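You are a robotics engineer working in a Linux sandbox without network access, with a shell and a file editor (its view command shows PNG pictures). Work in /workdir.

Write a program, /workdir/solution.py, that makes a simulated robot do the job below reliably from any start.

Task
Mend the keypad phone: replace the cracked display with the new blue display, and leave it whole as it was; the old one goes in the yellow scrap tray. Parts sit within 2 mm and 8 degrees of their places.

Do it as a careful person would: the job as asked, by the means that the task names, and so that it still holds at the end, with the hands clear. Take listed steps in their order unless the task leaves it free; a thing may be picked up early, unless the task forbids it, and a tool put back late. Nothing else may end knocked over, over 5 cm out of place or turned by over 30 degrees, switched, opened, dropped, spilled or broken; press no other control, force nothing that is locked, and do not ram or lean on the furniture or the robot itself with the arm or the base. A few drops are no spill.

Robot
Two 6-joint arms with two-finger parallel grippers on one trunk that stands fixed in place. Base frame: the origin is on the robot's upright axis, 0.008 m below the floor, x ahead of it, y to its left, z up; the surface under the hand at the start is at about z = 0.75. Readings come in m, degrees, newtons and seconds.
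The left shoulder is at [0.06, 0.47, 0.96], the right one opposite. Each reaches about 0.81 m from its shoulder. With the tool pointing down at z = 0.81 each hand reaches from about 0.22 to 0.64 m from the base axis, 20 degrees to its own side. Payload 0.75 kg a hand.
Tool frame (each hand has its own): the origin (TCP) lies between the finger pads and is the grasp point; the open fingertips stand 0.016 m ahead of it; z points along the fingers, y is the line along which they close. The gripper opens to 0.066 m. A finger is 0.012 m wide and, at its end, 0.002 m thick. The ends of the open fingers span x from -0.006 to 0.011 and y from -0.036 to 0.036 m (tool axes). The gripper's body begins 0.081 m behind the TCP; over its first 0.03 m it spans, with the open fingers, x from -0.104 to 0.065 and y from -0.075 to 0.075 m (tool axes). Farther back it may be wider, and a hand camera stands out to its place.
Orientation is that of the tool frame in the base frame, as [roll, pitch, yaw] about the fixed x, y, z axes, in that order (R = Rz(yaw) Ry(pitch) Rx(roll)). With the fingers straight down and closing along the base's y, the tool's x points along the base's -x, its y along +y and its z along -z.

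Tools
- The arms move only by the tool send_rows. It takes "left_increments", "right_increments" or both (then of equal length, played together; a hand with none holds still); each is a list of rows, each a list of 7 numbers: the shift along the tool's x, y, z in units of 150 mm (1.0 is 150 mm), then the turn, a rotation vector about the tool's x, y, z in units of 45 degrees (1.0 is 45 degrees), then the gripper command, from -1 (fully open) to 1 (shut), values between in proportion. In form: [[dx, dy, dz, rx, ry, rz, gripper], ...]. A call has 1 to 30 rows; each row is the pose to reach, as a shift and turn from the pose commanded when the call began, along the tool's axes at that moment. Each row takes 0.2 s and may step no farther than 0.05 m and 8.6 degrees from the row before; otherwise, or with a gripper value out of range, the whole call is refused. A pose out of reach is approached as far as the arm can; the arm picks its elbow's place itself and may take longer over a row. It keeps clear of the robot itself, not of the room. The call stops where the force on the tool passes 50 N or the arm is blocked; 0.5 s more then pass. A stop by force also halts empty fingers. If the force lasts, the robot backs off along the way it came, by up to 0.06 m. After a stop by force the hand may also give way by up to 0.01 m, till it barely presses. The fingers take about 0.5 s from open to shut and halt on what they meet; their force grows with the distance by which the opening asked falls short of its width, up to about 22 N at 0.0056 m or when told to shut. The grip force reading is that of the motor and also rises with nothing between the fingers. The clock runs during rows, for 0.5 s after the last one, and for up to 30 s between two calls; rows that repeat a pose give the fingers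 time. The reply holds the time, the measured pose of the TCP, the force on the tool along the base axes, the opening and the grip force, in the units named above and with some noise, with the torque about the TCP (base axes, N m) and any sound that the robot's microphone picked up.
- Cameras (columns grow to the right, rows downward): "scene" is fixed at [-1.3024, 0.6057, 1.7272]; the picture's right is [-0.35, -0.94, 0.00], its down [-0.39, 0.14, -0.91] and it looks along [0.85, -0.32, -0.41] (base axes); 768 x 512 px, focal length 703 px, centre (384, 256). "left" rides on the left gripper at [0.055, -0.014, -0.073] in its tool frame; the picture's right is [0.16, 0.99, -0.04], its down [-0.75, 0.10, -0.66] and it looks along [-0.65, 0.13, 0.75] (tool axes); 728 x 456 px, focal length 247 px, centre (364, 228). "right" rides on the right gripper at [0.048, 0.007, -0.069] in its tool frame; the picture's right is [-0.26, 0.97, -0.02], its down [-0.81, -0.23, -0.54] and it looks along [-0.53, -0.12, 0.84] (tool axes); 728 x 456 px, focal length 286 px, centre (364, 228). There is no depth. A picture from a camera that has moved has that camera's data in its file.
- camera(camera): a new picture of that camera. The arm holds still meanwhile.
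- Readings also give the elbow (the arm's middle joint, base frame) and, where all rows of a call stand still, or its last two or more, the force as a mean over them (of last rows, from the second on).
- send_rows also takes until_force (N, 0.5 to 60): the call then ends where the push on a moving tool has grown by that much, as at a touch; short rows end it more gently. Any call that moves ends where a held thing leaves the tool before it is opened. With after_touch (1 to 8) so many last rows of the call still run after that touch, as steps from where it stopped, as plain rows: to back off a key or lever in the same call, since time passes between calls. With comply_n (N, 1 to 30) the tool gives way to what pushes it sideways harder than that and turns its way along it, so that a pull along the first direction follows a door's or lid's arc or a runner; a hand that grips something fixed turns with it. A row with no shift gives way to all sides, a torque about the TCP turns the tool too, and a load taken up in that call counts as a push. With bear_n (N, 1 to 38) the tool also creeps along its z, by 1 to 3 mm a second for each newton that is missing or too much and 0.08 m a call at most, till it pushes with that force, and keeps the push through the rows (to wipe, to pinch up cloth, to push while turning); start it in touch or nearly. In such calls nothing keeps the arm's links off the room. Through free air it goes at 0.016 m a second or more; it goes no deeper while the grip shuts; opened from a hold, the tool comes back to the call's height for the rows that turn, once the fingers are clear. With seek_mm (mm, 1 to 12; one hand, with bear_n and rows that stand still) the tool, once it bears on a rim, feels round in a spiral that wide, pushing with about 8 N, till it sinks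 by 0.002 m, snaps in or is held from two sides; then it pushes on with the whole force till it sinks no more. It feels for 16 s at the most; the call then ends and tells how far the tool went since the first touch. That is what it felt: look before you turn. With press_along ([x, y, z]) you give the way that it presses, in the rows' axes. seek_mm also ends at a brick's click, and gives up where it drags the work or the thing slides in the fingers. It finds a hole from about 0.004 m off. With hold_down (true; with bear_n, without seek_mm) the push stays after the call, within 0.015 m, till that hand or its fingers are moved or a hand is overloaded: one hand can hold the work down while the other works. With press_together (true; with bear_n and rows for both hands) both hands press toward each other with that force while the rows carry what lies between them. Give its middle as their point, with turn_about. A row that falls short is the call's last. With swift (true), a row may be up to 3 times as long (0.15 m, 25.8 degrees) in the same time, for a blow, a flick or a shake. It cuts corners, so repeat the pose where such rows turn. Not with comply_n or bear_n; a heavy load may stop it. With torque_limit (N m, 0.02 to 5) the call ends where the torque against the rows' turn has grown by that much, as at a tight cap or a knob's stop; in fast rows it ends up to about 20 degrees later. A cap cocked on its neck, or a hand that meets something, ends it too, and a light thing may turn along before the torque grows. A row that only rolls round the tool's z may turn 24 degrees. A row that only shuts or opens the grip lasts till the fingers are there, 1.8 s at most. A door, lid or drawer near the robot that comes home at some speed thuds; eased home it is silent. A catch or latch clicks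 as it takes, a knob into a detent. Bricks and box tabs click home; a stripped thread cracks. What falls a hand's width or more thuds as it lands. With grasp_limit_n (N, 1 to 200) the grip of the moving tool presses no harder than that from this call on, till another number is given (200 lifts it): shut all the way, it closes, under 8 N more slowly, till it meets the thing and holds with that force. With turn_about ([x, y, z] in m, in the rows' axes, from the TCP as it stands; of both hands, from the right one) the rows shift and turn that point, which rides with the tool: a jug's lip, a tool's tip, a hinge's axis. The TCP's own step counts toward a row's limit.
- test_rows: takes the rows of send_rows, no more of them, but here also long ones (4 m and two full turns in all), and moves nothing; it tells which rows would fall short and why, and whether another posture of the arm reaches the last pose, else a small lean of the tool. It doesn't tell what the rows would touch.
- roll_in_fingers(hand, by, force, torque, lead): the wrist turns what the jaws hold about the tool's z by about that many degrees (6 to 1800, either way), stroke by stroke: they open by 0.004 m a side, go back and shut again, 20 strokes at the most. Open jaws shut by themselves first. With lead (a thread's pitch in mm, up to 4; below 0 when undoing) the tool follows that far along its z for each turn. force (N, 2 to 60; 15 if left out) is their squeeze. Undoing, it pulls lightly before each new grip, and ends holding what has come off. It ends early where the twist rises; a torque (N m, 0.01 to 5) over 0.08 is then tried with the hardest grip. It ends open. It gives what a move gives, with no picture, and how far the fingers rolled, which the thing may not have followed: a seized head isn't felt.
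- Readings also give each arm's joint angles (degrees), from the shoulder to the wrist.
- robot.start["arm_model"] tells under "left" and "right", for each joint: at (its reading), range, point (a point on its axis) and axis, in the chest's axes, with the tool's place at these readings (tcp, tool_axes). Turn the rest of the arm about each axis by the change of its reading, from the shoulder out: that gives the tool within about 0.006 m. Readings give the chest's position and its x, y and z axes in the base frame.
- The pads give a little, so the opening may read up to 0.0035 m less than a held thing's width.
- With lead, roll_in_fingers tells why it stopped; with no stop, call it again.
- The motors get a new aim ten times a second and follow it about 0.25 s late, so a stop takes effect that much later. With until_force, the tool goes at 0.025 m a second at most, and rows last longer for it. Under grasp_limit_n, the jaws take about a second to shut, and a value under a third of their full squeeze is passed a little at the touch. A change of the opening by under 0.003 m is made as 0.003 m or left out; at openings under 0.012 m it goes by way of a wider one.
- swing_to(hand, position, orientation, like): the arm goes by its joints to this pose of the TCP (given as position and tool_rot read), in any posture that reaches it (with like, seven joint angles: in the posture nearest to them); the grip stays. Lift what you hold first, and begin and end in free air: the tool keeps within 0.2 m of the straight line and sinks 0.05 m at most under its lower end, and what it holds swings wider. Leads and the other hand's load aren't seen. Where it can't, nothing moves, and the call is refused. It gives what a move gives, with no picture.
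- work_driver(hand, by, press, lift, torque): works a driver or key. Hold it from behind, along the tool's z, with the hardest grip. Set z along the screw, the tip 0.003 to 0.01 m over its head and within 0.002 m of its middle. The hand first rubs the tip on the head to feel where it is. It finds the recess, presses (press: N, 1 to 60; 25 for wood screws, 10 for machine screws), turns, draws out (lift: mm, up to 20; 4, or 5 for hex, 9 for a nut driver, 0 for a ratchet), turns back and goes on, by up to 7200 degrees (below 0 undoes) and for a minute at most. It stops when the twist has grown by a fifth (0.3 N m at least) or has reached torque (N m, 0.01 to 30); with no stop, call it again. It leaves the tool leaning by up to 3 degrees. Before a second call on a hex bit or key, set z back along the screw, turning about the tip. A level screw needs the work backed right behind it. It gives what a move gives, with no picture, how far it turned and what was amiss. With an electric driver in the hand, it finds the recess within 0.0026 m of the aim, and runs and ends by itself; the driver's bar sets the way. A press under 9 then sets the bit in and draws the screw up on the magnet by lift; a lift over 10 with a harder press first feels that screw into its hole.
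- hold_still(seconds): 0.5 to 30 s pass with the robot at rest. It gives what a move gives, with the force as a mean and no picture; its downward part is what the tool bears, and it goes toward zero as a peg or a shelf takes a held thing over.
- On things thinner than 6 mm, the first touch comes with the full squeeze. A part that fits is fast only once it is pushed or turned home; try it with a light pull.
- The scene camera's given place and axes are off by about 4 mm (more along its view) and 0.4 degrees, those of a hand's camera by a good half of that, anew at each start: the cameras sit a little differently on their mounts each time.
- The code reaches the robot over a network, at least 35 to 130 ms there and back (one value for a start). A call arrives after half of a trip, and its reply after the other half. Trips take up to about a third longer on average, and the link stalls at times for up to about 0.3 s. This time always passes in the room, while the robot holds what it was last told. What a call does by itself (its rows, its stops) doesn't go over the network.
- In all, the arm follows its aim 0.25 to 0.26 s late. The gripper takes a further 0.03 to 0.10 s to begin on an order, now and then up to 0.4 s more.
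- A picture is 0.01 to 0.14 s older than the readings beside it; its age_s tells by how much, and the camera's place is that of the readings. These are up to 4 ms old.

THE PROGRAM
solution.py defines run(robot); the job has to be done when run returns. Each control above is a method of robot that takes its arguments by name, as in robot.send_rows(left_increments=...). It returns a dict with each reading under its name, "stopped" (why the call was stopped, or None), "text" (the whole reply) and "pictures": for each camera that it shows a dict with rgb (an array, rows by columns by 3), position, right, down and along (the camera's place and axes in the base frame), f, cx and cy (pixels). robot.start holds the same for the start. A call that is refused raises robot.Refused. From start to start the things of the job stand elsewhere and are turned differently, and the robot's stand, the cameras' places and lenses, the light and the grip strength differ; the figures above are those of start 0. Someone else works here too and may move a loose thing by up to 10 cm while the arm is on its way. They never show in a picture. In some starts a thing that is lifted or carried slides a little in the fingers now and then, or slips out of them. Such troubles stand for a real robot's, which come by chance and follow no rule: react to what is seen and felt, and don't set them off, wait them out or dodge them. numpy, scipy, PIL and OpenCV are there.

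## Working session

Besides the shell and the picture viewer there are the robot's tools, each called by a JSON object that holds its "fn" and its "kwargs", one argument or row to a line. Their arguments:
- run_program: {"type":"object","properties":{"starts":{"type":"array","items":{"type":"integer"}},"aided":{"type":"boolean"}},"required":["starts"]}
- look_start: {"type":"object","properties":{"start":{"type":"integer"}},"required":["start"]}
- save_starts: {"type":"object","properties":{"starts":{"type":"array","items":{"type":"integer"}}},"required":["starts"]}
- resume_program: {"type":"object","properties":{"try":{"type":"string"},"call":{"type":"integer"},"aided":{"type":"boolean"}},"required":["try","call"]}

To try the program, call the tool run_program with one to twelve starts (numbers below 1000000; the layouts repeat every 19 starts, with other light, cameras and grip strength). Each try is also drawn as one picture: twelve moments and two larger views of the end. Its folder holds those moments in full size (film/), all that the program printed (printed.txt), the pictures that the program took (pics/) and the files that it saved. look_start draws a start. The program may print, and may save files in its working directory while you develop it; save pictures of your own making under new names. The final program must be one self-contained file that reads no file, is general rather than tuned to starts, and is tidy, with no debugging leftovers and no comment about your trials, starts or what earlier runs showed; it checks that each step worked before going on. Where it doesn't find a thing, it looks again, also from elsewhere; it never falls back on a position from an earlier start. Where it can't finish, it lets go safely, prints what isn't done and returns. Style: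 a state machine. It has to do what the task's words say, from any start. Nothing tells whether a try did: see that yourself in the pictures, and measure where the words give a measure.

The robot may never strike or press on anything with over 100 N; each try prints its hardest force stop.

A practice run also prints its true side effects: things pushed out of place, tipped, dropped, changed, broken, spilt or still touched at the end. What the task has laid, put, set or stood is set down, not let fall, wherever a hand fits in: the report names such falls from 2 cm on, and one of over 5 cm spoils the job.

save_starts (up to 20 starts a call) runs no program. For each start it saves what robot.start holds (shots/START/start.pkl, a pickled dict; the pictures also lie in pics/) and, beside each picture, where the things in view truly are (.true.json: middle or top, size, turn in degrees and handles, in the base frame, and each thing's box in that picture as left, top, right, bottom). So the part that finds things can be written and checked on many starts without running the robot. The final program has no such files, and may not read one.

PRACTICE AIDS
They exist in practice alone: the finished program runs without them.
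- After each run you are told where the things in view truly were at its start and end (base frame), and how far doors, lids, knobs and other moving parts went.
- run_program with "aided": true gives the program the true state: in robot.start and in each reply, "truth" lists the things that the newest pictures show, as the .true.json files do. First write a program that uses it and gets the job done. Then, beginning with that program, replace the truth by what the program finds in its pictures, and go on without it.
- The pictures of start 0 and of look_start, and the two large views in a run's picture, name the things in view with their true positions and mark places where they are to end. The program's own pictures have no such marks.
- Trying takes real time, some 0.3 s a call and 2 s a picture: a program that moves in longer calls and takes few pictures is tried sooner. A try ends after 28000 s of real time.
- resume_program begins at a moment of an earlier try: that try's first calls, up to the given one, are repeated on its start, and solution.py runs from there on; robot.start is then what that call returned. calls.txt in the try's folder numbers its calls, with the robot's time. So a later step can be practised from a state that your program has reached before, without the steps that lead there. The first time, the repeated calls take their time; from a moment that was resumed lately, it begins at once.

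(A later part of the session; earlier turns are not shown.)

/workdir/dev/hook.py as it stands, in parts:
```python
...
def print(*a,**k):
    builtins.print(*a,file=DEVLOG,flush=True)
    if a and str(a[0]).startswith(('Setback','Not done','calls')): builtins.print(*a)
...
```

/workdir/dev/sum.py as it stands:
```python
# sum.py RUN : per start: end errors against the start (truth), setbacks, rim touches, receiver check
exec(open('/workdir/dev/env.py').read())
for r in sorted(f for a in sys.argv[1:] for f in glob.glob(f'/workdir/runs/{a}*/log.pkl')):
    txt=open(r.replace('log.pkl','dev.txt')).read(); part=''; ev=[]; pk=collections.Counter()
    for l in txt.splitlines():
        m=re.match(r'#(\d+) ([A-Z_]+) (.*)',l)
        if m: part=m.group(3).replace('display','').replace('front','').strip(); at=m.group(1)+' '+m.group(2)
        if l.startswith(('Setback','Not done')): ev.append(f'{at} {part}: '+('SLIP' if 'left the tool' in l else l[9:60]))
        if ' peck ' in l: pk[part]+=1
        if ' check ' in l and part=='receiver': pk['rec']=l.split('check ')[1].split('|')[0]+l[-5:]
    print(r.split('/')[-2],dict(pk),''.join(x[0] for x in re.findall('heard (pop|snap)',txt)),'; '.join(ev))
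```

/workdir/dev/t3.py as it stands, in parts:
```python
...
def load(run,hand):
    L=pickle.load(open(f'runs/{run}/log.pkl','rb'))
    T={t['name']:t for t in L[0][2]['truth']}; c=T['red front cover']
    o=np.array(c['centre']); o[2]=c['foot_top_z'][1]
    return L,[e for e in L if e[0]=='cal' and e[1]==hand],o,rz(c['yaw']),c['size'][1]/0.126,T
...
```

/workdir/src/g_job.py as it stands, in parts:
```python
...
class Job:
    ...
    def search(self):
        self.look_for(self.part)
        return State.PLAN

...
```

{"fn": "run_program", "kwargs": {
  "starts": [167,168,169,170,171,172,173,174,175,176,177,178],
  "aided": true
}}

```text
start 167: the program ran to its end; ended at 783 s after 1126 calls; force stops 0; side effects: none; picture: runs/055_start167/film.png
truly, at the start (base frame, m): new blue display middle [0.492, 0.034, 0.768], turned -89.0 degrees; white keypad middle [0.428, -0.128, 0.775], turned -95.0 degrees; keypad phone body middle [0.461, -0.13, 0.767], turned -95.0 degrees; steel display clamp middle [0.488, -0.133, 0.775], turned -95.0 degrees; red front cover middle [0.461, -0.13, 0.776], turned -95.0 degrees; cracked display middle [0.485, -0.133, 0.773], turned -95.0 degrees; scrap top [0.489, -0.248, 0.756], turned 179.0 degrees; spare part board middle [0.496, 0.032, 0.759], turned -69.0 degrees; yellow scrap tray middle [0.489, -0.248, 0.763], turned 179.0 degrees; brass thumb nut middle [0.443, 0.284, 0.768], turned -93.0 degrees; yellow screen adapter middle [0.526, 0.28, 0.77], turned -93.0 degrees; brass thumb nut middle [0.447, 0.364, 0.768], turned -93.0 degrees; fixture parts board middle [0.528, 0.321, 0.759], turned -93.0 degrees; blue processor board middle [0.613, 0.276, 0.768], turned -93.0 degrees; red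 power adapter middle [0.53, 0.36, 0.77], turned -93.0 degrees
truly, at the end (base frame, m): new blue display middle [0.485, -0.133, 0.773], turned -95.0 degrees; white keypad middle [0.428, -0.128, 0.775], turned -95.0 degrees; keypad phone body middle [0.461, -0.13, 0.767], turned -95.0 degrees; red front cover middle [0.461, -0.13, 0.776], turned -95.0 degrees; cracked display middle [0.492, -0.246, 0.759], turned -165.0 degrees; scrap top [0.489, -0.248, 0.756], turned 179.0 degrees; brass thumb nut middle [0.447, 0.364, 0.768], turned -93.0 degrees; brass thumb nut middle [0.443, 0.284, 0.768], turned -93.0 degrees; yellow scrap tray middle [0.489, -0.248, 0.763], turned 179.0 degrees; red power adapter middle [0.53, 0.36, 0.77], turned -93.0 degrees; fixture parts board middle [0.528, 0.321, 0.759], turned -93.0 degrees; board test fixture middle [0.516, 0.519, 0.781], turned -105.0 degrees; green radio board middle [0.617, 0.355, 0.768], turned -93.0 degrees; blue processor board middle [0.613, 0.276, 0.768], turned -93.0 degrees; spare part board middle [0.496, 0.032, 0.759], turned -69.0 degrees; black nest plate middle [0.449, 0.696, 0.768], turned -95.0 degrees
Setback: the right arm was stopped: stopped in row 3 (right hand): the held thing left the tool; the commanded pose is now the measured one
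calls 1127 pictures 64 real s 717

start 168: the program ran to its end; ended at 993 s after 1168 calls; force stops 0; side effects: none; picture: runs/055_start168/film.png
truly, at the start (base frame, m): new blue display middle [0.477, -0.081, 0.674], turned 42.0 degrees; white keypad middle [0.406, 0.079, 0.679], turned -90.0 degrees; keypad phone body middle [0.435, 0.079, 0.673], turned -90.0 degrees; steel display clamp middle [0.46, 0.079, 0.679], turned -90.0 degrees; red front cover middle [0.435, 0.079, 0.68], turned -90.0 degrees; cracked display middle [0.457, 0.079, 0.678], turned -90.0 degrees; scrap top [0.458, 0.22, 0.664], turned -97.0 degrees; yellow screen adapter middle [0.471, 0.413, 0.677], turned -80.0 degrees; blue processor board middle [0.551, 0.428, 0.675], turned -80.0 degrees; yellow scrap tray middle [0.458, 0.22, 0.67], turned -97.0 degrees; brass thumb nut middle [0.394, 0.399, 0.675], turned -80.0 degrees; leaflet middle [0.714, 0.193, 0.793], turned -92.0 degrees; fixture parts board middle [0.464, 0.45, 0.666], turned -80.0 degrees; red power adapter middle [0.457, 0.485, 0.677], turned -80.0 degrees; green radio board middle [0.538, 0.5, 0.675], turned -80.0 degrees; brass thumb nut middle [0.381, 0.471, 0.675], turned -80.0 degrees
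truly, at the end (base frame, m): new blue display middle [0.457, 0.079, 0.678], turned -89.0 degrees; white keypad middle [0.406, 0.079, 0.679], turned -89.0 degrees; keypad phone body middle [0.435, 0.079, 0.673], turned -90.0 degrees; steel display clamp middle [0.46, 0.079, 0.679], turned -89.0 degrees; red front cover middle [0.435, 0.079, 0.68], turned -90.0 degrees; cracked display middle [0.458, 0.22, 0.666], turned -100.0 degrees; scrap top [0.458, 0.22, 0.664], turned -97.0 degrees; brass thumb nut middle [0.394, 0.399, 0.675], turned -80.0 degrees; brass thumb nut middle [0.381, 0.471, 0.675], turned -80.0 degrees; yellow screen adapter middle [0.471, 0.413, 0.677], turned -80.0 degrees; red power adapter middle [0.457, 0.485, 0.677], turned -80.0 degrees; fixture parts board middle [0.464, 0.45, 0.666], turned -80.0 degrees; yellow scrap tray middle [0.458, 0.22, 0.67], turned -97.0 degrees; blue processor board middle [0.551, 0.428, 0.675], turned -80.0 degrees; green radio board middle [0.538, 0.5, 0.675], turned -80.0 degrees; board test fixture middle [0.458, 0.636, 0.686], turned -90.0 degrees
Setback: the keypad sits askew
calls 1169 pictures 64 real s 828

start 169: the program ran to its end; ended at 716 s after 1043 calls; force stops 0; side effects: none; picture: runs/055_start169/film.png
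truly, at the start (base frame, m): new blue display middle [0.358, -0.055, 0.771], turned 97.0 degrees; white keypad middle [0.377, 0.081, 0.779], turned -87.0 degrees; keypad phone body middle [0.409, 0.082, 0.771], turned -87.0 degrees; steel display clamp middle [0.436, 0.084, 0.778], turned -87.0 degrees; red front cover middle [0.409, 0.082, 0.78], turned -87.0 degrees; cracked display middle [0.433, 0.084, 0.777], turned -87.0 degrees; scrap top [0.447, 0.261, 0.759], turned -94.0 degrees; spare part board middle [0.356, -0.05, 0.762], turned -77.0 degrees; yellow scrap tray middle [0.447, 0.261, 0.766], turned -94.0 degrees; brass thumb nut middle [0.35, 0.456, 0.771], turned -52.0 degrees; yellow screen adapter middle [0.417, 0.509, 0.774], turned -52.0 degrees; brass thumb nut middle [0.3, 0.521, 0.771], turned -52.0 degrees; fixture parts board middle [0.391, 0.542, 0.762], turned -52.0 degrees; red power adapter middle [0.366, 0.573, 0.774], turned -52.0 degrees; leaflet middle [0.678, 0.069, 0.904], turned -83.0 degrees; blue processor board middle [0.487, 0.565, 0.772], turned -52.0 degrees
truly, at the end (base frame, m): new blue display middle [0.434, 0.084, 0.777], turned -87.0 degrees; white keypad middle [0.377, 0.081, 0.779], turned -87.0 degrees; keypad phone body middle [0.409, 0.082, 0.771], turned -87.0 degrees; steel display clamp middle [0.436, 0.084, 0.778], turned -87.0 degrees; red front cover middle [0.409, 0.082, 0.78], turned -87.0 degrees; cracked display middle [0.448, 0.26, 0.762], turned -94.0 degrees; scrap top [0.447, 0.261, 0.759], turned -94.0 degrees; brass thumb nut middle [0.3, 0.521, 0.771], turned -52.0 degrees; yellow scrap tray middle [0.447, 0.261, 0.766], turned -94.0 degrees; yellow screen adapter middle [0.417, 0.509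, 0.774], turned -52.0 degrees; fixture parts board middle [0.391, 0.542, 0.762], turned -52.0 degrees; red power adapter middle [0.366, 0.573, 0.774], turned -52.0 degrees; blue processor board middle [0.487, 0.565, 0.772], turned -52.0 degrees; green radio board middle [0.436, 0.629, 0.772], turned -52.0 degrees; spare part board middle [0.356, -0.05, 0.762], turned -77.0 degrees
Setback: the left arm was stopped: stopped in row 11 (left hand): the held thing left the tool; the commanded pose is now the measured one
Setback: the left arm was stopped: stopped in row 3 (left hand): the held thing left the tool; the commanded pose is now the measured one
calls 1044 pictures 59 real s 650

start 170: the program ran to its end; ended at 889 s after 1210 calls; force stops 0; side effects: none; picture: runs/055_start170/film.png
truly, at the start (base frame, m): new blue display middle [0.379, -0.256, 0.756], turned 103.0 degrees; white keypad middle [0.36, -0.094, 0.764], turned -96.0 degrees; keypad phone body middle [0.391, -0.098, 0.756], turned -96.0 degrees; steel display clamp middle [0.416, -0.1, 0.763], turned -96.0 degrees; red front cover middle [0.391, -0.098, 0.765], turned -96.0 degrees; cracked display middle [0.414, -0.1, 0.762], turned -96.0 degrees; scrap top [0.436, 0.096, 0.745], turned -100.0 degrees; yellow scrap tray middle [0.436, 0.096, 0.752], turned -100.0 degrees; spare part board middle [0.376, -0.256, 0.746], turned -103.0 degrees; brass thumb nut middle [0.344, 0.331, 0.755], turned -89.0 degrees; yellow screen adapter middle [0.428, 0.333, 0.757], turned -89.0 degrees; blue processor board middle [0.517, 0.335, 0.757], turned -89.0 degrees; fixture parts board middle [0.428, 0.369, 0.747], turned -89.0 degrees; leaflet middle [0.668, -0.09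, 0.882], turned -88.0 degrees; brass thumb nut middle [0.343, 0.402, 0.755], turned -89.0 degrees; red power adapter middle [0.427, 0.404, 0.757], turned -89.0 degrees
truly, at the end (base frame, m): new blue display middle [0.414, -0.1, 0.762], turned -96.0 degrees; white keypad middle [0.36, -0.094, 0.764], turned -96.0 degrees; keypad phone body middle [0.391, -0.098, 0.756], turned -96.0 degrees; steel display clamp middle [0.416, -0.1, 0.763], turned -96.0 degrees; red front cover middle [0.391, -0.098, 0.765], turned -96.0 degrees; cracked display middle [0.437, 0.094, 0.747], turned -100.0 degrees; scrap top [0.436, 0.096, 0.745], turned -100.0 degrees; brass thumb nut middle [0.344, 0.331, 0.755], turned -89.0 degrees; brass thumb nut middle [0.343, 0.402, 0.755], turned -89.0 degrees; yellow screen adapter middle [0.428, 0.333, 0.757], turned -89.0 degrees; red power adapter middle [0.427, 0.404, 0.757], turned -89.0 degrees; spare part board middle [0.376, -0.256, 0.746], turned -103.0 degrees; fixture parts board middle [0.428, 0.369, 0.747], turned -89.0 degrees; blue processor board middle [0.517, 0.335, 0.757], turned -89.0 degrees; green radio board middle [0.515, 0.406, 0.757], turned -89.0 degrees; board test fixture middle [0.451, 0.561, 0.766], turned -99.0 degrees
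Setback: the right arm was stopped: stopped in row 15 (right hand): the held thing left the tool; the commanded pose is now the measured one
calls 1211 pictures 62 real s 730

start 171: the program ran to its end; ended at 1001 s after 1359 calls; force stops 0; side effects: none; picture: runs/055_start171/film.png
truly, at the start (base frame, m): new blue display middle [0.4, -0.235, 0.766], turned 83.0 degrees; white keypad middle [0.35, -0.062, 0.775], turned -88.0 degrees; keypad phone body middle [0.381, -0.06, 0.766], turned -88.0 degrees; steel display clamp middle [0.406, -0.059, 0.774], turned -88.0 degrees; red front cover middle [0.381, -0.06, 0.776], turned -88.0 degrees; cracked display middle [0.404, -0.06, 0.772], turned -88.0 degrees; scrap top [0.406, 0.135, 0.754], turned -101.0 degrees; spare part board middle [0.401, -0.233, 0.756], turned -100.0 degrees; yellow scrap tray middle [0.406, 0.135, 0.762], turned -101.0 degrees; leaflet middle [0.615, -0.121, 0.9], turned -98.0 degrees; brass thumb nut middle [0.29, 0.352, 0.765], turned -84.0 degrees; yellow screen adapter middle [0.373, 0.361, 0.768], turned -84.0 degrees; blue processor board middle [0.459, 0.37, 0.766], turned -84.0 degrees; fixture parts board middle [0.368, 0.404, 0.756], turned -84.0 degrees
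truly, at the end (base frame, m): new blue display middle [0.404, -0.059, 0.772], turned -88.0 degrees; white keypad middle [0.35, -0.062, 0.775], turned -88.0 degrees; keypad phone body middle [0.381, -0.06, 0.766], turned -88.0 degrees; steel display clamp middle [0.406, -0.059, 0.774], turned -88.0 degrees; red front cover middle [0.381, -0.06, 0.776], turned -88.0 degrees; cracked display middle [0.408, 0.134, 0.757], turned -100.0 degrees; scrap top [0.406, 0.135, 0.754], turned -101.0 degrees; red power adapter middle [0.363, 0.445, 0.768], turned -84.0 degrees; fixture parts board middle [0.368, 0.404, 0.756], turned -84.0 degrees; blue processor board middle [0.459, 0.37, 0.766], turned -84.0 degrees; spare part board middle [0.401, -0.233, 0.756], turned -100.0 degrees; green radio board middle [0.45, 0.454, 0.766], turned -84.0 degrees; board test fixture middle [0.356, 0.596, 0.779], turned -76.0 degrees; yellow scrap tray middle [0.406, 0.135, 0.762], turned -101.0 degrees; leaflet middle [0.615, -0.121, 0.9], turned -98.0 degrees
Setback: the right arm was stopped: stopped in row 4 (right hand): the held thing left the tool; the commanded pose is now the measured one
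Setback: the receiver is not in its seat
calls 1360 pictures 73 real s 870

start 172: the program ran to its end; ended at 982 s after 1402 calls; force stops 0; side effects: none; picture: runs/055_start172/film.png
truly, at the start (base frame, m): new blue display middle [0.503, -0.13, 0.761], turned -80.0 degrees; white keypad middle [0.444, 0.073, 0.766], turned -89.0 degrees; keypad phone body middle [0.475, 0.073, 0.758], turned -89.0 degrees; steel display clamp middle [0.5, 0.074, 0.766], turned -89.0 degrees; red front cover middle [0.475, 0.073, 0.767], turned -89.0 degrees; cracked display middle [0.498, 0.074, 0.764], turned -89.0 degrees; scrap top [0.494, 0.24, 0.748], turned -91.0 degrees; yellow scrap tray middle [0.494, 0.24, 0.756], turned -91.0 degrees; blue processor board middle [0.486, 0.413, 0.76], turned -148.0 degrees; yellow screen adapter middle [0.442, 0.483, 0.762], turned -148.0 degrees; green radio board middle [0.551, 0.454, 0.76], turned -148.0 degrees; fixture parts board middle [0.475, 0.504, 0.751], turned -148.0 degrees; spare part board middle [0.504, -0.132, 0.751], turned -88.0 degrees; red power adapter middle [0.507, 0.524, 0.762], turned -148.0 degrees; brass thumb nut middle [0.4, 0.55, 0.759], turned -148.0 degrees; brass thumb nut middle [0.465, 0.59, 0.759], turned -148.0 degrees
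truly, at the end (base frame, m): new blue display middle [0.498, 0.074, 0.764], turned -89.0 degrees; white keypad middle [0.444, 0.073, 0.766], turned -89.0 degrees; keypad phone body middle [0.475, 0.073, 0.758], turned -89.0 degrees; steel display clamp middle [0.5, 0.074, 0.766], turned -89.0 degrees; red front cover middle [0.475, 0.073, 0.767], turned -89.0 degrees; cracked display middle [0.502, 0.239, 0.751], turned -84.0 degrees; scrap top [0.494, 0.24, 0.748], turned -91.0 degrees; yellow screen adapter middle [0.442, 0.483, 0.762], turned -148.0 degrees; blue processor board middle [0.486, 0.413, 0.76], turned -148.0 degrees; brass thumb nut middle [0.4, 0.55, 0.759], turned -148.0 degrees; fixture parts board middle [0.475, 0.504, 0.751], turned -148.0 degrees; yellow scrap tray middle [0.494, 0.24, 0.756], turned -91.0 degrees; red power adapter middle [0.507, 0.524, 0.762], turned -148.0 degrees; green radio board middle [0.551, 0.454, 0.76], turned -148.0 degrees; brass thumb nut middle [0.465, 0.59, 0.759], turned -148.0 degrees; spare part board middle [0.504, -0.132, 0.751], turned -88.0 degrees
Setback: the display clamp doesn't click home
calls 1403 pictures 63 real s 838

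start 173: the program ran to its end; ended at 892 s after 1126 calls; force stops 0; side effects: none; picture: runs/055_start173/film.png
truly, at the start (base frame, m): new blue display middle [0.382, -0.184, 0.69], turned 92.0 degrees; white keypad middle [0.357, -0.025, 0.697], turned -97.0 degrees; keypad phone body middle [0.385, -0.028, 0.689], turned -97.0 degrees; steel display clamp middle [0.409, -0.031, 0.696], turned -97.0 degrees; red front cover middle [0.385, -0.028, 0.698], turned -97.0 degrees; cracked display middle [0.406, -0.031, 0.695], turned -97.0 degrees; scrap top [0.423, 0.126, 0.679], turned -87.0 degrees; spare part board middle [0.386, -0.181, 0.681], turned -92.0 degrees; yellow scrap tray middle [0.423, 0.126, 0.686], turned -87.0 degrees; yellow screen adapter middle [0.413, 0.35, 0.691], turned -108.0 degrees; brass thumb nut middle [0.338, 0.374, 0.689], turned -108.0 degrees; blue processor board middle [0.492, 0.325, 0.689], turned -108.0 degrees; leaflet middle [0.632, -0.02, 0.795], turned -102.0 degrees; fixture parts board middle [0.423, 0.382, 0.681], turned -108.0 degrees; red power adapter middle [0.433, 0.412, 0.691], turned -108.0 degrees; brass thumb nut middle [0.358, 0.436, 0.689], turned -108.0 degrees
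truly, at the end (base frame, m): new blue display middle [0.406, -0.031, 0.695], turned -97.0 degrees; white keypad middle [0.358, -0.024, 0.697], turned -97.0 degrees; keypad phone body middle [0.385, -0.028, 0.689], turned -97.0 degrees; steel display clamp middle [0.409, -0.031, 0.696], turned -97.0 degrees; red front cover middle [0.385, -0.028, 0.698], turned -97.0 degrees; cracked display middle [0.416, 0.128, 0.681], turned -82.0 degrees; scrap top [0.423, 0.126, 0.679], turned -87.0 degrees; yellow screen adapter middle [0.413, 0.35, 0.691], turned -108.0 degrees; red power adapter middle [0.433, 0.412, 0.691], turned -108.0 degrees; fixture parts board middle [0.423, 0.382, 0.681], turned -108.0 degrees; blue processor board middle [0.492, 0.325, 0.689], turned -108.0 degrees; green radio board middle [0.511, 0.387, 0.689], turned -108.0 degrees; spare part board middle [0.386, -0.181, 0.681], turned -92.0 degrees; board test fixture middle [0.457, 0.537, 0.7], turned -95.0 degrees; yellow scrap tray middle [0.423, 0.126, 0.686], turned -87.0 degrees
calls 1127 pictures 58 real s 790

start 174: the program ran to its end; ended at 938 s after 1279 calls; force stops 0; side effects: none; picture: runs/055_start174/film.png
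truly, at the start (base frame, m): new blue display middle [0.397, -0.268, 0.699], turned -62.0 degrees; white keypad middle [0.409, -0.084, 0.705], turned -96.0 degrees; keypad phone body middle [0.437, -0.087, 0.698], turned -96.0 degrees; steel display clamp middle [0.46, -0.09, 0.704], turned -96.0 degrees; red front cover middle [0.437, -0.087, 0.705], turned -96.0 degrees; cracked display middle [0.457, -0.09, 0.703], turned -96.0 degrees; scrap top [0.494, 0.075, 0.689], turned -98.0 degrees; spare part board middle [0.397, -0.265, 0.691], turned -85.0 degrees; yellow scrap tray middle [0.494, 0.075, 0.695], turned -98.0 degrees; brass thumb nut middle [0.379, 0.289, 0.698], turned -103.0 degrees; yellow screen adapter middle [0.446, 0.274, 0.7], turned -103.0 degrees; blue processor board middle [0.518, 0.258, 0.698], turned -103.0 degrees; leaflet middle [0.687, -0.082, 0.802], turned -99.0 degrees; fixture parts board middle [0.454, 0.308, 0.691], turned -103.0 degrees; brass thumb nut middle [0.393, 0.355, 0.698], turned -103.0 degrees; red power adapter middle [0.461, 0.34, 0.7], turned -103.0 degrees
truly, at the end (base frame, m): new blue display middle [0.458, -0.089, 0.703], turned -97.0 degrees; white keypad middle [0.409, -0.084, 0.705], turned -96.0 degrees; keypad phone body middle [0.437, -0.087, 0.698], turned -96.0 degrees; red front cover middle [0.437, -0.087, 0.705], turned -96.0 degrees; cracked display middle [0.495, 0.074, 0.691], turned -100.0 degrees; scrap top [0.494, 0.075, 0.689], turned -98.0 degrees; brass thumb nut middle [0.379, 0.289, 0.698], turned -103.0 degrees; spare part board middle [0.397, -0.265, 0.691], turned -85.0 degrees; red power adapter middle [0.461, 0.34, 0.7], turned -103.0 degrees; yellow screen adapter middle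 [0.446, 0.274, 0.7], turned -103.0 degrees; fixture parts board middle [0.454, 0.308, 0.691], turned -103.0 degrees; green radio board middle [0.532, 0.324, 0.698], turned -103.0 degrees; blue processor board middle [0.518, 0.258, 0.698], turned -103.0 degrees; board test fixture middle [0.522, 0.456, 0.708], turned -96.0 degrees; black nest plate middle [0.43, 0.636, 0.699], turned -76.0 degrees; yellow scrap tray middle [0.494, 0.075, 0.695], turned -98.0 degrees
Setback: the front cover doesn't click home
calls 1280 pictures 63 real s 862

start 175: the program ran to its end; ended at 754 s after 1087 calls; force stops 0; side effects: none; picture: runs/055_start175/film.png
truly, at the start (base frame, m): new blue display middle [0.508, 0.267, 0.766], turned -78.0 degrees; white keypad middle [0.441, 0.093, 0.773], turned -87.0 degrees; keypad phone body middle [0.47, 0.094, 0.765], turned -87.0 degrees; steel display clamp middle [0.495, 0.096, 0.773], turned -87.0 degrees; red front cover middle [0.47, 0.094, 0.774], turned -87.0 degrees; cracked display middle [0.493, 0.096, 0.771], turned -87.0 degrees; scrap top [0.439, -0.102, 0.755], turned -63.0 degrees; spare part board middle [0.51, 0.268, 0.757], turned -60.0 degrees; yellow scrap tray middle [0.439, -0.102, 0.762], turned -63.0 degrees; brass thumb nut middle [0.373, 0.477, 0.766], turned -88.0 degrees; yellow screen adapter middle [0.454, 0.48, 0.768], turned -88.0 degrees; leaflet middle [0.7, 0.171, 0.877], turned -85.0 degrees; blue processor board middle [0.538, 0.482, 0.766], turned -88.0 degrees; fixture parts board middle [0.452, 0.516, 0.757], turned -88.0 degrees; brass thumb nut middle [0.371, 0.548, 0.766], turned -88.0 degrees; red power adapter middle [0.451, 0.551, 0.768], turned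 -88.0 degrees
truly, at the end (base frame, m): new blue display middle [0.493, 0.095, 0.771], turned -87.0 degrees; white keypad middle [0.441, 0.093, 0.773], turned -87.0 degrees; keypad phone body middle [0.47, 0.094, 0.765], turned -87.0 degrees; steel display clamp middle [0.495, 0.096, 0.773], turned -87.0 degrees; red front cover middle [0.47, 0.094, 0.774], turned -87.0 degrees; cracked display middle [0.44, -0.101, 0.757], turned -63.0 degrees; scrap top [0.439, -0.102, 0.755], turned -63.0 degrees; brass thumb nut middle [0.373, 0.477, 0.766], turned -88.0 degrees; yellow screen adapter middle [0.454, 0.48, 0.768], turned -88.0 degrees; brass thumb nut middle [0.371, 0.548, 0.766], turned -88.0 degrees; spare part board middle [0.51, 0.268, 0.757], turned -60.0 degrees; fixture parts board middle [0.452, 0.516, 0.757], turned -88.0 degrees; red power adapter middle [0.451, 0.551, 0.768], turned -88.0 degrees; blue processor board middle [0.538, 0.482, 0.766], turned -88.0 degrees; yellow scrap tray middle [0.439, -0.102, 0.762], turned -63.0 degrees; green radio board middle [0.536, 0.554, 0.766], turned -88.0 degrees
calls 1088 pictures 59 real s 691

start 176: the program ran to its end; ended at 789 s after 1125 calls; force stops 0; side effects: none; picture: runs/055_start176/film.png
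truly, at the start (base frame, m): new blue display middle [0.442, -0.316, 0.77], turned -106.0 degrees; white keypad middle [0.388, -0.109, 0.779], turned -92.0 degrees; keypad phone body middle [0.419, -0.11, 0.771], turned -92.0 degrees; steel display clamp middle [0.444, -0.11, 0.778], turned -92.0 degrees; red front cover middle [0.419, -0.11, 0.78], turned -92.0 degrees; cracked display middle [0.441, -0.11, 0.777], turned -92.0 degrees; scrap top [0.473, 0.061, 0.758], turned -75.0 degrees; yellow scrap tray middle [0.473, 0.061, 0.766], turned -75.0 degrees; brass thumb nut middle [0.364, 0.277, 0.769], turned -89.0 degrees; yellow screen adapter middle [0.442, 0.278, 0.772], turned -89.0 degrees; spare part board middle [0.447, -0.315, 0.761], turned -111.0 degrees; leaflet middle [0.643, -0.206, 0.899], turned -91.0 degrees; blue processor board middle [0.525, 0.28, 0.769], turned -89.0 degrees; fixture parts board middle [0.441, 0.319, 0.761], turned -89.0 degrees; brass thumb nut middle [0.362, 0.357, 0.769], turned -89.0 degrees; red power adapter middle [0.441, 0.358, 0.772], turned -89.0 degrees
truly, at the end (base frame, m): new blue display middle [0.441, -0.11, 0.777], turned -92.0 degrees; white keypad middle [0.388, -0.108, 0.779], turned -92.0 degrees; keypad phone body middle [0.419, -0.11, 0.771], turned -92.0 degrees; steel display clamp middle [0.444, -0.11, 0.778], turned -92.0 degrees; red front cover middle [0.419, -0.11, 0.78], turned -92.0 degrees; cracked display middle [0.471, 0.062, 0.761], turned -90.0 degrees; scrap top [0.473, 0.061, 0.758], turned -75.0 degrees; brass thumb nut middle [0.362, 0.357, 0.769], turned -89.0 degrees; brass thumb nut middle [0.364, 0.277, 0.769], turned -89.0 degrees; red power adapter middle [0.441,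 0.358, 0.772], turned -89.0 degrees; yellow screen adapter middle [0.442, 0.278, 0.772], turned -89.0 degrees; fixture parts board middle [0.441, 0.319, 0.761], turned -89.0 degrees; spare part board middle [0.447, -0.315, 0.761], turned -111.0 degrees; board test fixture middle [0.444, 0.502, 0.782], turned -93.0 degrees; green radio board middle [0.523, 0.36, 0.769], turned -89.0 degrees; blue processor board middle [0.525, 0.28, 0.769], turned -89.0 degrees
calls 1126 pictures 59 real s 716

start 177: the program ran to its end; ended at 889 s after 1371 calls; force stops 0; side effects: none; picture: runs/055_start177/film.png
truly, at the start (base frame, m): new blue display middle [0.333, -0.042, 0.676], turned -117.0 degrees; white keypad middle [0.335, 0.093, 0.682], turned -88.0 degrees; keypad phone body middle [0.362, 0.094, 0.674], turned -88.0 degrees; steel display clamp middle [0.385, 0.095, 0.681], turned -88.0 degrees; red front cover middle [0.362, 0.094, 0.683], turned -88.0 degrees; cracked display middle [0.383, 0.095, 0.68], turned -88.0 degrees; scrap top [0.366, 0.276, 0.665], turned -85.0 degrees; spare part board middle [0.339, -0.043, 0.667], turned -102.0 degrees; yellow scrap tray middle [0.366, 0.276, 0.672], turned -85.0 degrees; leaflet middle [0.544, -0.026, 0.786], turned -88.0 degrees; blue processor board middle [0.385, 0.481, 0.675], turned -88.0 degrees; yellow screen adapter middle [0.314, 0.479, 0.676], turned -88.0 degrees; fixture parts board middle [0.312, 0.515, 0.667], turned -88.0 degrees; green radio board middle [0.383, 0.552, 0.675], turned -88.0 degrees; red power adapter middle [0.311, 0.55, 0.676], turned -88.0 degrees
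truly, at the end (base frame, m): new blue display middle [0.383, 0.095, 0.68], turned -87.0 degrees; white keypad middle [0.335, 0.093, 0.682], turned -88.0 degrees; keypad phone body middle [0.362, 0.094, 0.674], turned -88.0 degrees; steel display clamp middle [0.385, 0.095, 0.681], turned -87.0 degrees; red front cover middle [0.362, 0.094, 0.683], turned -88.0 degrees; cracked display middle [0.366, 0.272, 0.667], turned -80.0 degrees; scrap top [0.366, 0.276, 0.665], turned -85.0 degrees; yellow scrap tray middle [0.366, 0.276, 0.672], turned -85.0 degrees; yellow screen adapter middle [0.314, 0.479, 0.676], turned -88.0 degrees; blue processor board middle [0.385, 0.481, 0.675], turned -88.0 degrees; fixture parts board middle [0.312, 0.515, 0.667], turned -88.0 degrees; red power adapter middle [0.311, 0.55, 0.676], turned -88.0 degrees; green radio board middle [0.383, 0.552, 0.675], turned -88.0 degrees; spare part board middle [0.339, -0.043, 0.667], turned -102.0 degrees; board test fixture middle [0.334, 0.686, 0.685], turned -68.0 degrees; leaflet middle [0.544, -0.026, 0.786], turned -88.0 degrees
Setback: the display clamp doesn't click home
calls 1372 pictures 62 real s 830

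start 178: the program ran to its end; ended at 784 s after 1089 calls; force stops 0; side effects: none; picture: runs/055_start178/film.png
truly, at the start (base frame, m): new blue display middle [0.404, -0.278, 0.714], turned 137.0 degrees; white keypad middle [0.444, -0.082, 0.72], turned -89.0 degrees; keypad phone body middle [0.472, -0.082, 0.713], turned -89.0 degrees; steel display clamp middle [0.495, -0.081, 0.719], turned -89.0 degrees; red front cover middle [0.472, -0.082, 0.72], turned -89.0 degrees; cracked display middle [0.492, -0.081, 0.718], turned -89.0 degrees; scrap top [0.488, 0.056, 0.703], turned -100.0 degrees; spare part board middle [0.408, -0.282, 0.705], turned -55.0 degrees; yellow scrap tray middle [0.488, 0.056, 0.71], turned -100.0 degrees; brass thumb nut middle [0.387, 0.255, 0.714], turned -88.0 degrees; yellow screen adapter middle [0.461, 0.257, 0.715], turned -88.0 degrees; brass thumb nut middle [0.384, 0.332, 0.714], turned -88.0 degrees; fixture parts board middle [0.46, 0.296, 0.706], turned -88.0 degrees; blue processor board middle [0.539, 0.259, 0.714], turned -88.0 degrees; red power adapter middle [0.459, 0.334, 0.715], turned -88.0 degrees; green radio board middle [0.536, 0.336, 0.714], turned -88.0 degrees
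truly, at the end (base frame, m): new blue display middle [0.493, -0.082, 0.718], turned -90.0 degrees; white keypad middle [0.444, -0.082, 0.719], turned -89.0 degrees; keypad phone body middle [0.472, -0.082, 0.713], turned -89.0 degrees; red front cover middle [0.473, -0.081, 0.721], turned -90.0 degrees; cracked display middle [0.487, 0.055, 0.706], turned -116.0 degrees; scrap top [0.488, 0.056, 0.703], turned -100.0 degrees; brass thumb nut middle [0.384, 0.332, 0.714], turned -88.0 degrees; brass thumb nut middle [0.387, 0.255, 0.714], turned -88.0 degrees; red power adapter middle [0.459, 0.334, 0.715], turned -88.0 degrees; spare part board middle [0.408, -0.282, 0.705], turned -55.0 degrees; yellow screen adapter middle [0.461, 0.257, 0.715], turned -88.0 degrees; fixture parts board middle [0.46, 0.296, 0.706], turned -88.0 degrees; board test fixture middle [0.478, 0.485, 0.724], turned -98.0 degrees; green radio board middle [0.536, 0.336, 0.714], turned -88.0 degrees; blue processor board middle [0.539, 0.259, 0.714], turned -88.0 degrees; black nest plate middle [0.393, 0.666, 0.715], turned -92.0 degrees
calls 1090 pictures 59 real s 713
```

```bash
cd /workdir && python -W ignore dev/sum.py 055
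```

```text
055_start167 {'new': 1, 'clamp': 1, 'rec': '[0.8 -0.2 0.0  1.00', 'keypad': 1, 'cover': 1} ppss 860 INSERT clamp: SLIP
055_start168 {'new': 7, 'clamp': 1, 'rec': '[0.7 0.6 0.0  1.00', 'keypad': 2, 'cover': 1} ppss 1038 CHECK keypad: the keypad sits askew
055_start169 {'new': 1, 'clamp': 1, 'rec': '[0.3 0.4 -0.0  1.00', 'keypad': 1, 'cover': 1} ppss 662 INSERT new: SLIP; 795 INSERT clamp: SLIP
055_start170 {'new': 1, 'clamp': 1, 'rec': '[0.3 0.3 0.1  1.00', 'keypad': 4, 'cover': 1} ppss 749 INSERT new: SLIP
055_start171 {'new': 1, 'clamp': 1, 'rec': '[1.1 -0.6 0.0  1.00', 'receiver': 9, 'keypad': 1, 'cover': 1} ppss 793 INSERT clamp: SLIP; 914 CHECK receiver: the receiver is not in its seat
055_start172 {'new': 1, 'clamp': 2, 'rec': '[0.6 0.6 0.0  1.00', 'keypad': 1, 'cover': 1} pppss 861 PRESS clamp: the display clamp doesn't click home
055_start173 {'new': 1, 'clamp': 2, 'rec': '[0.5 0.1 0.1  1.00', 'keypad': 2, 'cover': 1} ppss 
055_start174 {'new': 1, 'clamp': 1, 'rec': '[0.5 -0.3 0.0  1.00', 'keypad': 2, 'cover': 2} ppssps 1022 PRESS cover: the front cover doesn't click home
055_start175 {'new': 1, 'clamp': 1, 'rec': '[0.1 -0.3 0.0  1.00', 'keypad': 2, 'cover': 1} ppss 
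055_start176 {'new': 1, 'clamp': 1, 'rec': '[0.8 -0.6 0.1  1.00', 'keypad': 2, 'cover': 1} ppss 
055_start177 {'new': 4, 'clamp': 2, 'rec': '[0.7 0.6 0.1  1.00', 'keypad': 1, 'cover': 1} pppss 852 PRESS clamp: the display clamp doesn't click home
055_start178 {'new': 1, 'clamp': 1, 'rec': '[0.1 -0.4 0.0  1.00', 'keypad': 2, 'cover': 1} ppss 
```

```bash
cd /workdir && f(){ grep "^#\|Setback\|test \|heard\|peck\|push\|press \|check\|held\|take\|down \|width\|helper\|apart\|examine\|close\|truth.*rec" runs/055_start$1/dev.txt | awk -v a=$2 -v b=$3 '/^#/{n=substr($1,2)+0} n>=a && n<=b' | cut -c1-130; echo; }; f 171 905 1150; f 174 940 1022; f 172 780 861; f 177 760 852
```

```text
#911 CHECK display clamp
    #914 check [-0.1 0.1 -0.2 | 0.3 -0.4 0.1] view 1.00 match 0.95
#914 NEXT display clamp
#914 CHECK receiver
    #915 check [0.7 -1.6 0.0 | -0.0 -0.0 0.4] view 1.00 match 0.39
      truth gold mesh receiver [0.34, 0.028, 0.753] -127.0 0 [0.75, 0.756]
Setback: the receiver is not in its seat
#915 LOOK_DOWN receiver
#915 EXAMINE receiver
    #930 examine [0.0 -0.0 0.0 | 0.0 -0.0 0.0] view 1.00 match 1.00
    #930 examine [-0.0 -0.0 0.0 | -0.0 0.0 -0.0] view 1.00 match 1.00
    close 1.00 above table 0.8
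      truth gold mesh receiver [0.34, 0.028, 0.753] -127.0 0 [0.75, 0.756]
#930 PLAN receiver
#930 REACH receiver
    #935 take [0.4 -0.4 0.0 | 0.0 0.1 -0.8] view 1.00 match 1.00
    #940 take [0.3 0.1 0.0 | -0.0 0.0 -0.1] view 1.00 match 1.00
#946 GRIP receiver
    width 14.8 for 16.0 [-0.4 -1.8 -1.8 | -0.4 0.2 0.3]
#948 LIFT receiver
#966 INSERT receiver
    #975 held [-0.5 -1.4 -0.0 | -0.0 0.0 -0.4] view 0.60 match 1.00
    peck [0.5 0.7 2.1 | -0.0 -0.1 -0.1] [-1.8 -2.  11.2] []
    peck [-0.1 -0.2 2.3 | -0.1 -0.1 -0.0] [ 0.3 -0.9  8.2] []
    peck [0.5 0.2 2.0 | 0.1 -0.2 0.2] [-2.7 -1.6 10.2] []
    #1040 held [-0.0 -0.2 0.1 | 0.0 0.0 0.2] view 0.60 match 1.00
    peck [-0.1 -0.2 2.1 | -0.0 -0.1 0.1] [-0.1 -0.2  8.9] []
    peck [1.1 2.1 3.1 | 0.3 -0.5 0.1] [0.8 1.5 8.7] []
    peck [0.5 0.2 2.2 | 0.1 -0.2 -0.3] [-3.3 -3.4  5.5] []
    #1099 held [0.0 0.1 0.0 | -0.0 0.0 -0.8] view 0.60 match 1.00
    peck [0.4 -0.3 2.0 | 0.0 -0.2 0.1] [-0.7 -0.2 13.6] []
    peck [0.1 -0.1 2.3 | -0.1 0.0 -0.1] [-3.3 -4.1  5.8] []
    peck [0.4 -0.1 2.4 | -0.0 -0.2 -0.1] [-1.  -0.7  5.1] []

#944 GRIP front cover
    width 46.5 for 46.5 [0.4 0.4 -0.5 | 0.0 -0.1 0.1]
#946 LIFT front cover
#956 INSERT front cover
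    #969 held [-0.0 0.4 -2.6 | 0.1 -1.0 -0.1] view 0.79 match 0.98
    peck [0.2 0.7 1.2 | 0.1 0.0 0.1] [-0.1  0.1  6.4] []
    push [0.4 0.4 -1.5 | 0.4 -0.1 -0.2] [-0.6 -0.7 22. ] []
#1019 CHECK front cover
    #1022 check [-0.6 0.0 1.6 | 0.0 0.1 2.6] view 0.85 match 0.90
#1022 PRESS front cover
      #1058 heard snap stopped None [[-1.2, -1.9, 22.3]]
    press [-0.1 -0.3 -2.2 | 0.6 0.0 -0.3] [ 1.3  1.3 38.2] 0.0396 ['snap']
      #1078 heard pop stopped None [[0.7, 0.8, 6.6]]
Setback: the front cover doesn't click home

#789 GRIP display clamp
    width 43.2 for 43.5 [0.2 0.4 0.3 | -0.1 -0.1 0.1]
#791 LIFT display clamp
#801 INSERT display clamp
    #814 held [-0.0 0.4 0.1 | 0.3 -0.1 0.1] view 0.90 match 0.92
    peck [0.0 0.1 -0.2 | -0.3 0.0 -0.1] [-2.6  2.   8.8] []
    push [0.1 0.3 -1.5 | -0.3 0.1 -0.1] [-0.3 -0.7 18.9] []
#858 CHECK display clamp
    #861 check [-0.1 0.0 -0.0 | 0.1 -0.3 -0.1] view 1.00 match 0.98
#861 PRESS display clamp
    press [0.9 -0.5 0.3 | -0.3 -0.2 -0.4] [ 6.  -6.3 39.2] 0.0358 []
Setback: the display clamp doesn't click home

#772 GRIP display clamp
    width 38.4 for 38.8 [-0.1 0.6 -0.3 | -0.1 -0.2 -0.1]
#774 LIFT display clamp
#778 INSERT display clamp
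    #793 held [-0.1 0.7 0.2 | 0.1 -0.4 -0.0] view 0.89 match 0.99
    peck [0.5 -0.0 1.7 | -0.2 -0.1 -0.2] [-1.6  1.3  5.8] []
    push [0.3 0.3 -0.2 | -0.6 -0.1 0.1] [ 1.2 -0.3 30.5] []
#849 CHECK display clamp
    #852 check [-0.1 0.0 0.5 | 0.1 -0.3 0.1] view 1.00 match 0.99
#852 PRESS display clamp
    press [1.1 -0.1 0.3 | -0.4 -0.3 0.1] [ 2.9 -4.3 38.3] 0.0319 []
Setback: the display clamp doesn't click home
```

```bash
cd /workdir && cat > dev/t67.py <<'E'
import pickle,glob,re,numpy as np,collections
for r in ['055_start172','055_start177','053_start155','055_start174']:
    C=pickle.load(open(f'/workdir/runs/{r}/log.pkl','rb'))['calls']
    print(r,[(i,n,q.get('heard')) for i,(n,kw,q) in enumerate(C) if q.get('heard') or re.search('snap|pop|click|thud|heard|sound',q.get('text',''))])
print(collections.Counter(k for n,kw,q in C[1:] for k in q))
print([q['text'][:q['text'].find('truth')][-700:] for n,kw,q in C if q.get('heard')][0])
E
python dev/t67.py | cut -c1-900; f(){ grep "^#\|Setback\|test \|heard\|peck\|push\|press \|check\|held\|take\|down \|width\|helper\|apart\|examine\|close\|truth" runs/055_start$1/dev.txt | awk -v a=$2 -v b=$3 '/^#/{n=substr($1,2)+0} n>=a && n<=b' | cut -c1-130; echo; }; f 171 1100 1175;  f 172 858 1130; grep "truth gold" runs/055_start17[0-3]/dev.txt | cut -c1-150
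```

```text
055_start172 [(184, 'send_rows', 'pop'), (466, 'send_rows', 'pop'), (1002, 'send_rows', 'pop'), (1062, 'send_rows', 'snap'), (1333, 'send_rows', 'snap')]
055_start177 [(207, 'send_rows', 'pop'), (475, 'send_rows', 'pop'), (1001, 'send_rows', 'pop'), (1065, 'send_rows', 'snap'), (1300, 'send_rows', 'snap')]
053_start155 [(164, 'send_rows', 'pop'), (899, 'send_rows', 'snap'), (1114, 'send_rows', 'snap')]
055_start174 [(160, 'send_rows', 'pop'), (396, 'send_rows', 'pop'), (792, 'send_rows', 'snap'), (1058, 'send_rows', 'snap'), (1078, 'send_rows', 'pop'), (1260, 'send_rows', 'snap')]
Counter({'stopped': 1279, 'text': 1279, 'pictures': 1279, 'every row is in reach': 609, 'time_s': 606, 'left_position': 606, 'left_tool_rot': 606, 'left_contact_force': 606, 'left_torque': 606, 'left_grip_width': 606, 'left_finger_force': 606, 'left_joint angles': 606, 'left_elbow': 606, 'right_position': 606, 'right_tool_rot': 606, 'right_contact_force': 606, 'right_torque': 606, 'right_grip_width': 606, 'right_finger_force': 606, 'right_joint angles': 606, 'right_elbow': 606, 'chest position': 606, 'chest axes': 606, "right joints allow a turn about the tool's z of": 447, "left joints allow a turn about the tool's z of": 159, 'taken': 63, 'truth': 63, 'left_mean force': 50, 'right_mean force': 50, 'heard': 6, 'left hand would fall short': 1})
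tact_force: [-0.6, 2.0, 22.2]
left_torque: [-0.03, -0.13, -0.06]
left_grip_width: 0.0076
left_finger_force: 0.0
left_joint angles: [70.2, 62.3, 0.0, 67.2, -76.5, 37.1, 120.5]
left_elbow: [0.1599, 0.1938, 1.047]
right_position: [0.4473, -0.0852, 0.723]
right_tool_rot: [-179.7, 1.4, 173.0]
right_contact_force: [-1.1, -1.6, -0.7]
right_torque: [0.08, -0.03, 0.0]
right_grip_width: 0.0465
right_finger_force: 23.0
right_joint angles: [45.3, 57.1, 0.0, 62.9, -1.5, 59.4, 53.0]
right_elbow: [0.2601, -0.2681, 1.0729]
right joints allow a turn about the tool's z of: [120.0, -220.0]
chest position: [-0.0004, 0.0002, 0.9602]
chest axes: [[1.0, 0.0, 0.0003], [0.0, 1.0, 0.0], [-0.0003, 0.0, 1.0]]
heard: po
#1151 CHECK receiver
    #1154 check [1.1 -0.6 0.0 | -0.0 0.0 0.9] view 1.00 match 1.00
      truth keypad phone body [0.381, -0.06, 0.766] -88.0 0 [0.761, 0.771]
      truth gold mesh receiver [0.433, -0.059, 0.775] -87.0 0 [0.772, 0.778]
#1154 NEXT receiver
#1154 PLAN keypad
#1154 REACH keypad
    #1161 take [0.3 1.0 0.1 | 0.3 -0.4 -0.2] view 1.00 match 0.98
    #1168 take [0.4 -0.0 -0.0 | -0.0 -0.7 0.1] view 1.00 match 0.92

#858 CHECK display clamp
    #861 check [-0.1 0.0 -0.0 | 0.1 -0.3 -0.1] view 1.00 match 0.98
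      truth keypad phone body [0.475, 0.073, 0.758] -89.0 0 [0.754, 0.763]
      truth steel display clamp [0.5, 0.074, 0.766] -89.0 0 [0.763, 0.768]
#861 PRESS display clamp
    press [0.9 -0.5 0.3 | -0.3 -0.2 -0.4] [ 6.  -6.3 39.2] 0.0358 []
Setback: the display clamp doesn't click home
#903 RECOVER display clamp
#905 PLAN display clamp
#905 REACH display clamp
    #910 take [0.1 -0.1 0.1 | 0.1 0.1 0.0] view 1.00 match 0.99
    #917 take [-0.3 0.0 -0.1 | 0.0 -0.2 -0.0] view 1.00 match 0.93
#935 BRACE display clamp
    helper [1.7 0.6 0.5 | -0.3 -0.7 0.4] [-2.3 -3.8 22.9]
#988 GRIP display clamp
    width 43.2 for 43.5 [-0.5 0.2 -0.7 | -0.3 0.2 0.1]
#990 PULL display clamp
      #1002 heard pop stopped None [[1.6, -0.2, -12.1]]
    #1037 held [0.5 0.3 -0.3 | -0.0 -0.2 -0.1] view 0.91 match 0.93
    apart [3.0 -2.2 9.7 | -0.4 -0.9 -0.0] height 10.0
      truth keypad phone body [0.475, 0.073, 0.758] -89.0 0 [0.754, 0.763]
#1037 LIFT display clamp
#1037 INSERT display clamp
    #1044 held [0.0 -0.0 0.0 | 0.0 -0.0 0.1] view 0.90 match 0.93
      #1062 heard snap stopped None [[-0.7, 1.3, 4.1]]
    peck [-0.1 0.1 -0.3 | -0.3 0.0 0.1] [-3.5  1.5  5. ] ['snap']
#1070 CHECK display clamp
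    #1073 check [-0.2 -0.0 0.0 | 0.1 -0.2 0.1] view 1.00 match 0.96
      truth keypad phone body [0.475, 0.073, 0.758] -89.0 0 [0.754, 0.763]
      truth steel display clamp [0.5, 0.074, 0.766] -89.0 0 [0.763, 0.768]
#1073 PRESS display clamp
    press [0.0 0.0 0.4 | -0.1 -0.0 -0.3] [-1.   0.  39.5] 0.0362 ['snap']
#1123 NEXT display clamp
#1123 CHECK receiver
    #1126 check [0.6 0.6 0.0 | -0.0 0.0 -0.1] view 1.00 match 1.00
      truth keypad phone body [0.475, 0.073, 0.758] -89.0 0 [0.754, 0.763]
      truth gold mesh receiver [0.528, 0.074, 0.767] -90.0 0 [0.764, 0.769]
#1126 NEXT receiver
#1126 PLAN keypad
#1126 REACH keypad
    #1133 take [-0.2 0.2 0.4 | -0.2 -1.5 -0.2] view 1.00 match 1.00
    #1142 take [0.2 -0.1 -0.8 | -0.2 -1.2 -0.0] view 1.00 match 0.90

runs/055_start170/dev.txt:      truth gold mesh receiver [0.443, -0.103, 0.764] -96.0 0 [0.761, 0.767]
runs/055_start171/dev.txt:      truth gold mesh receiver [0.34, 0.028, 0.753] -127.0 0 [0.75, 0.756]
runs/055_start171/dev.txt:      truth gold mesh receiver [0.34, 0.028, 0.753] -127.0 0 [0.75, 0.756]
runs/055_start171/dev.txt:      truth gold mesh receiver [0.433, -0.059, 0.775] -87.0 0 [0.772, 0.778]
runs/055_start172/dev.txt:      truth gold mesh receiver [0.528, 0.074, 0.767] -90.0 0 [0.764, 0.769]
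runs/055_start173/dev.txt:      truth gold mesh receiver [0.433, -0.034, 0.697] -97.0 0 [0.694, 0.7]
```

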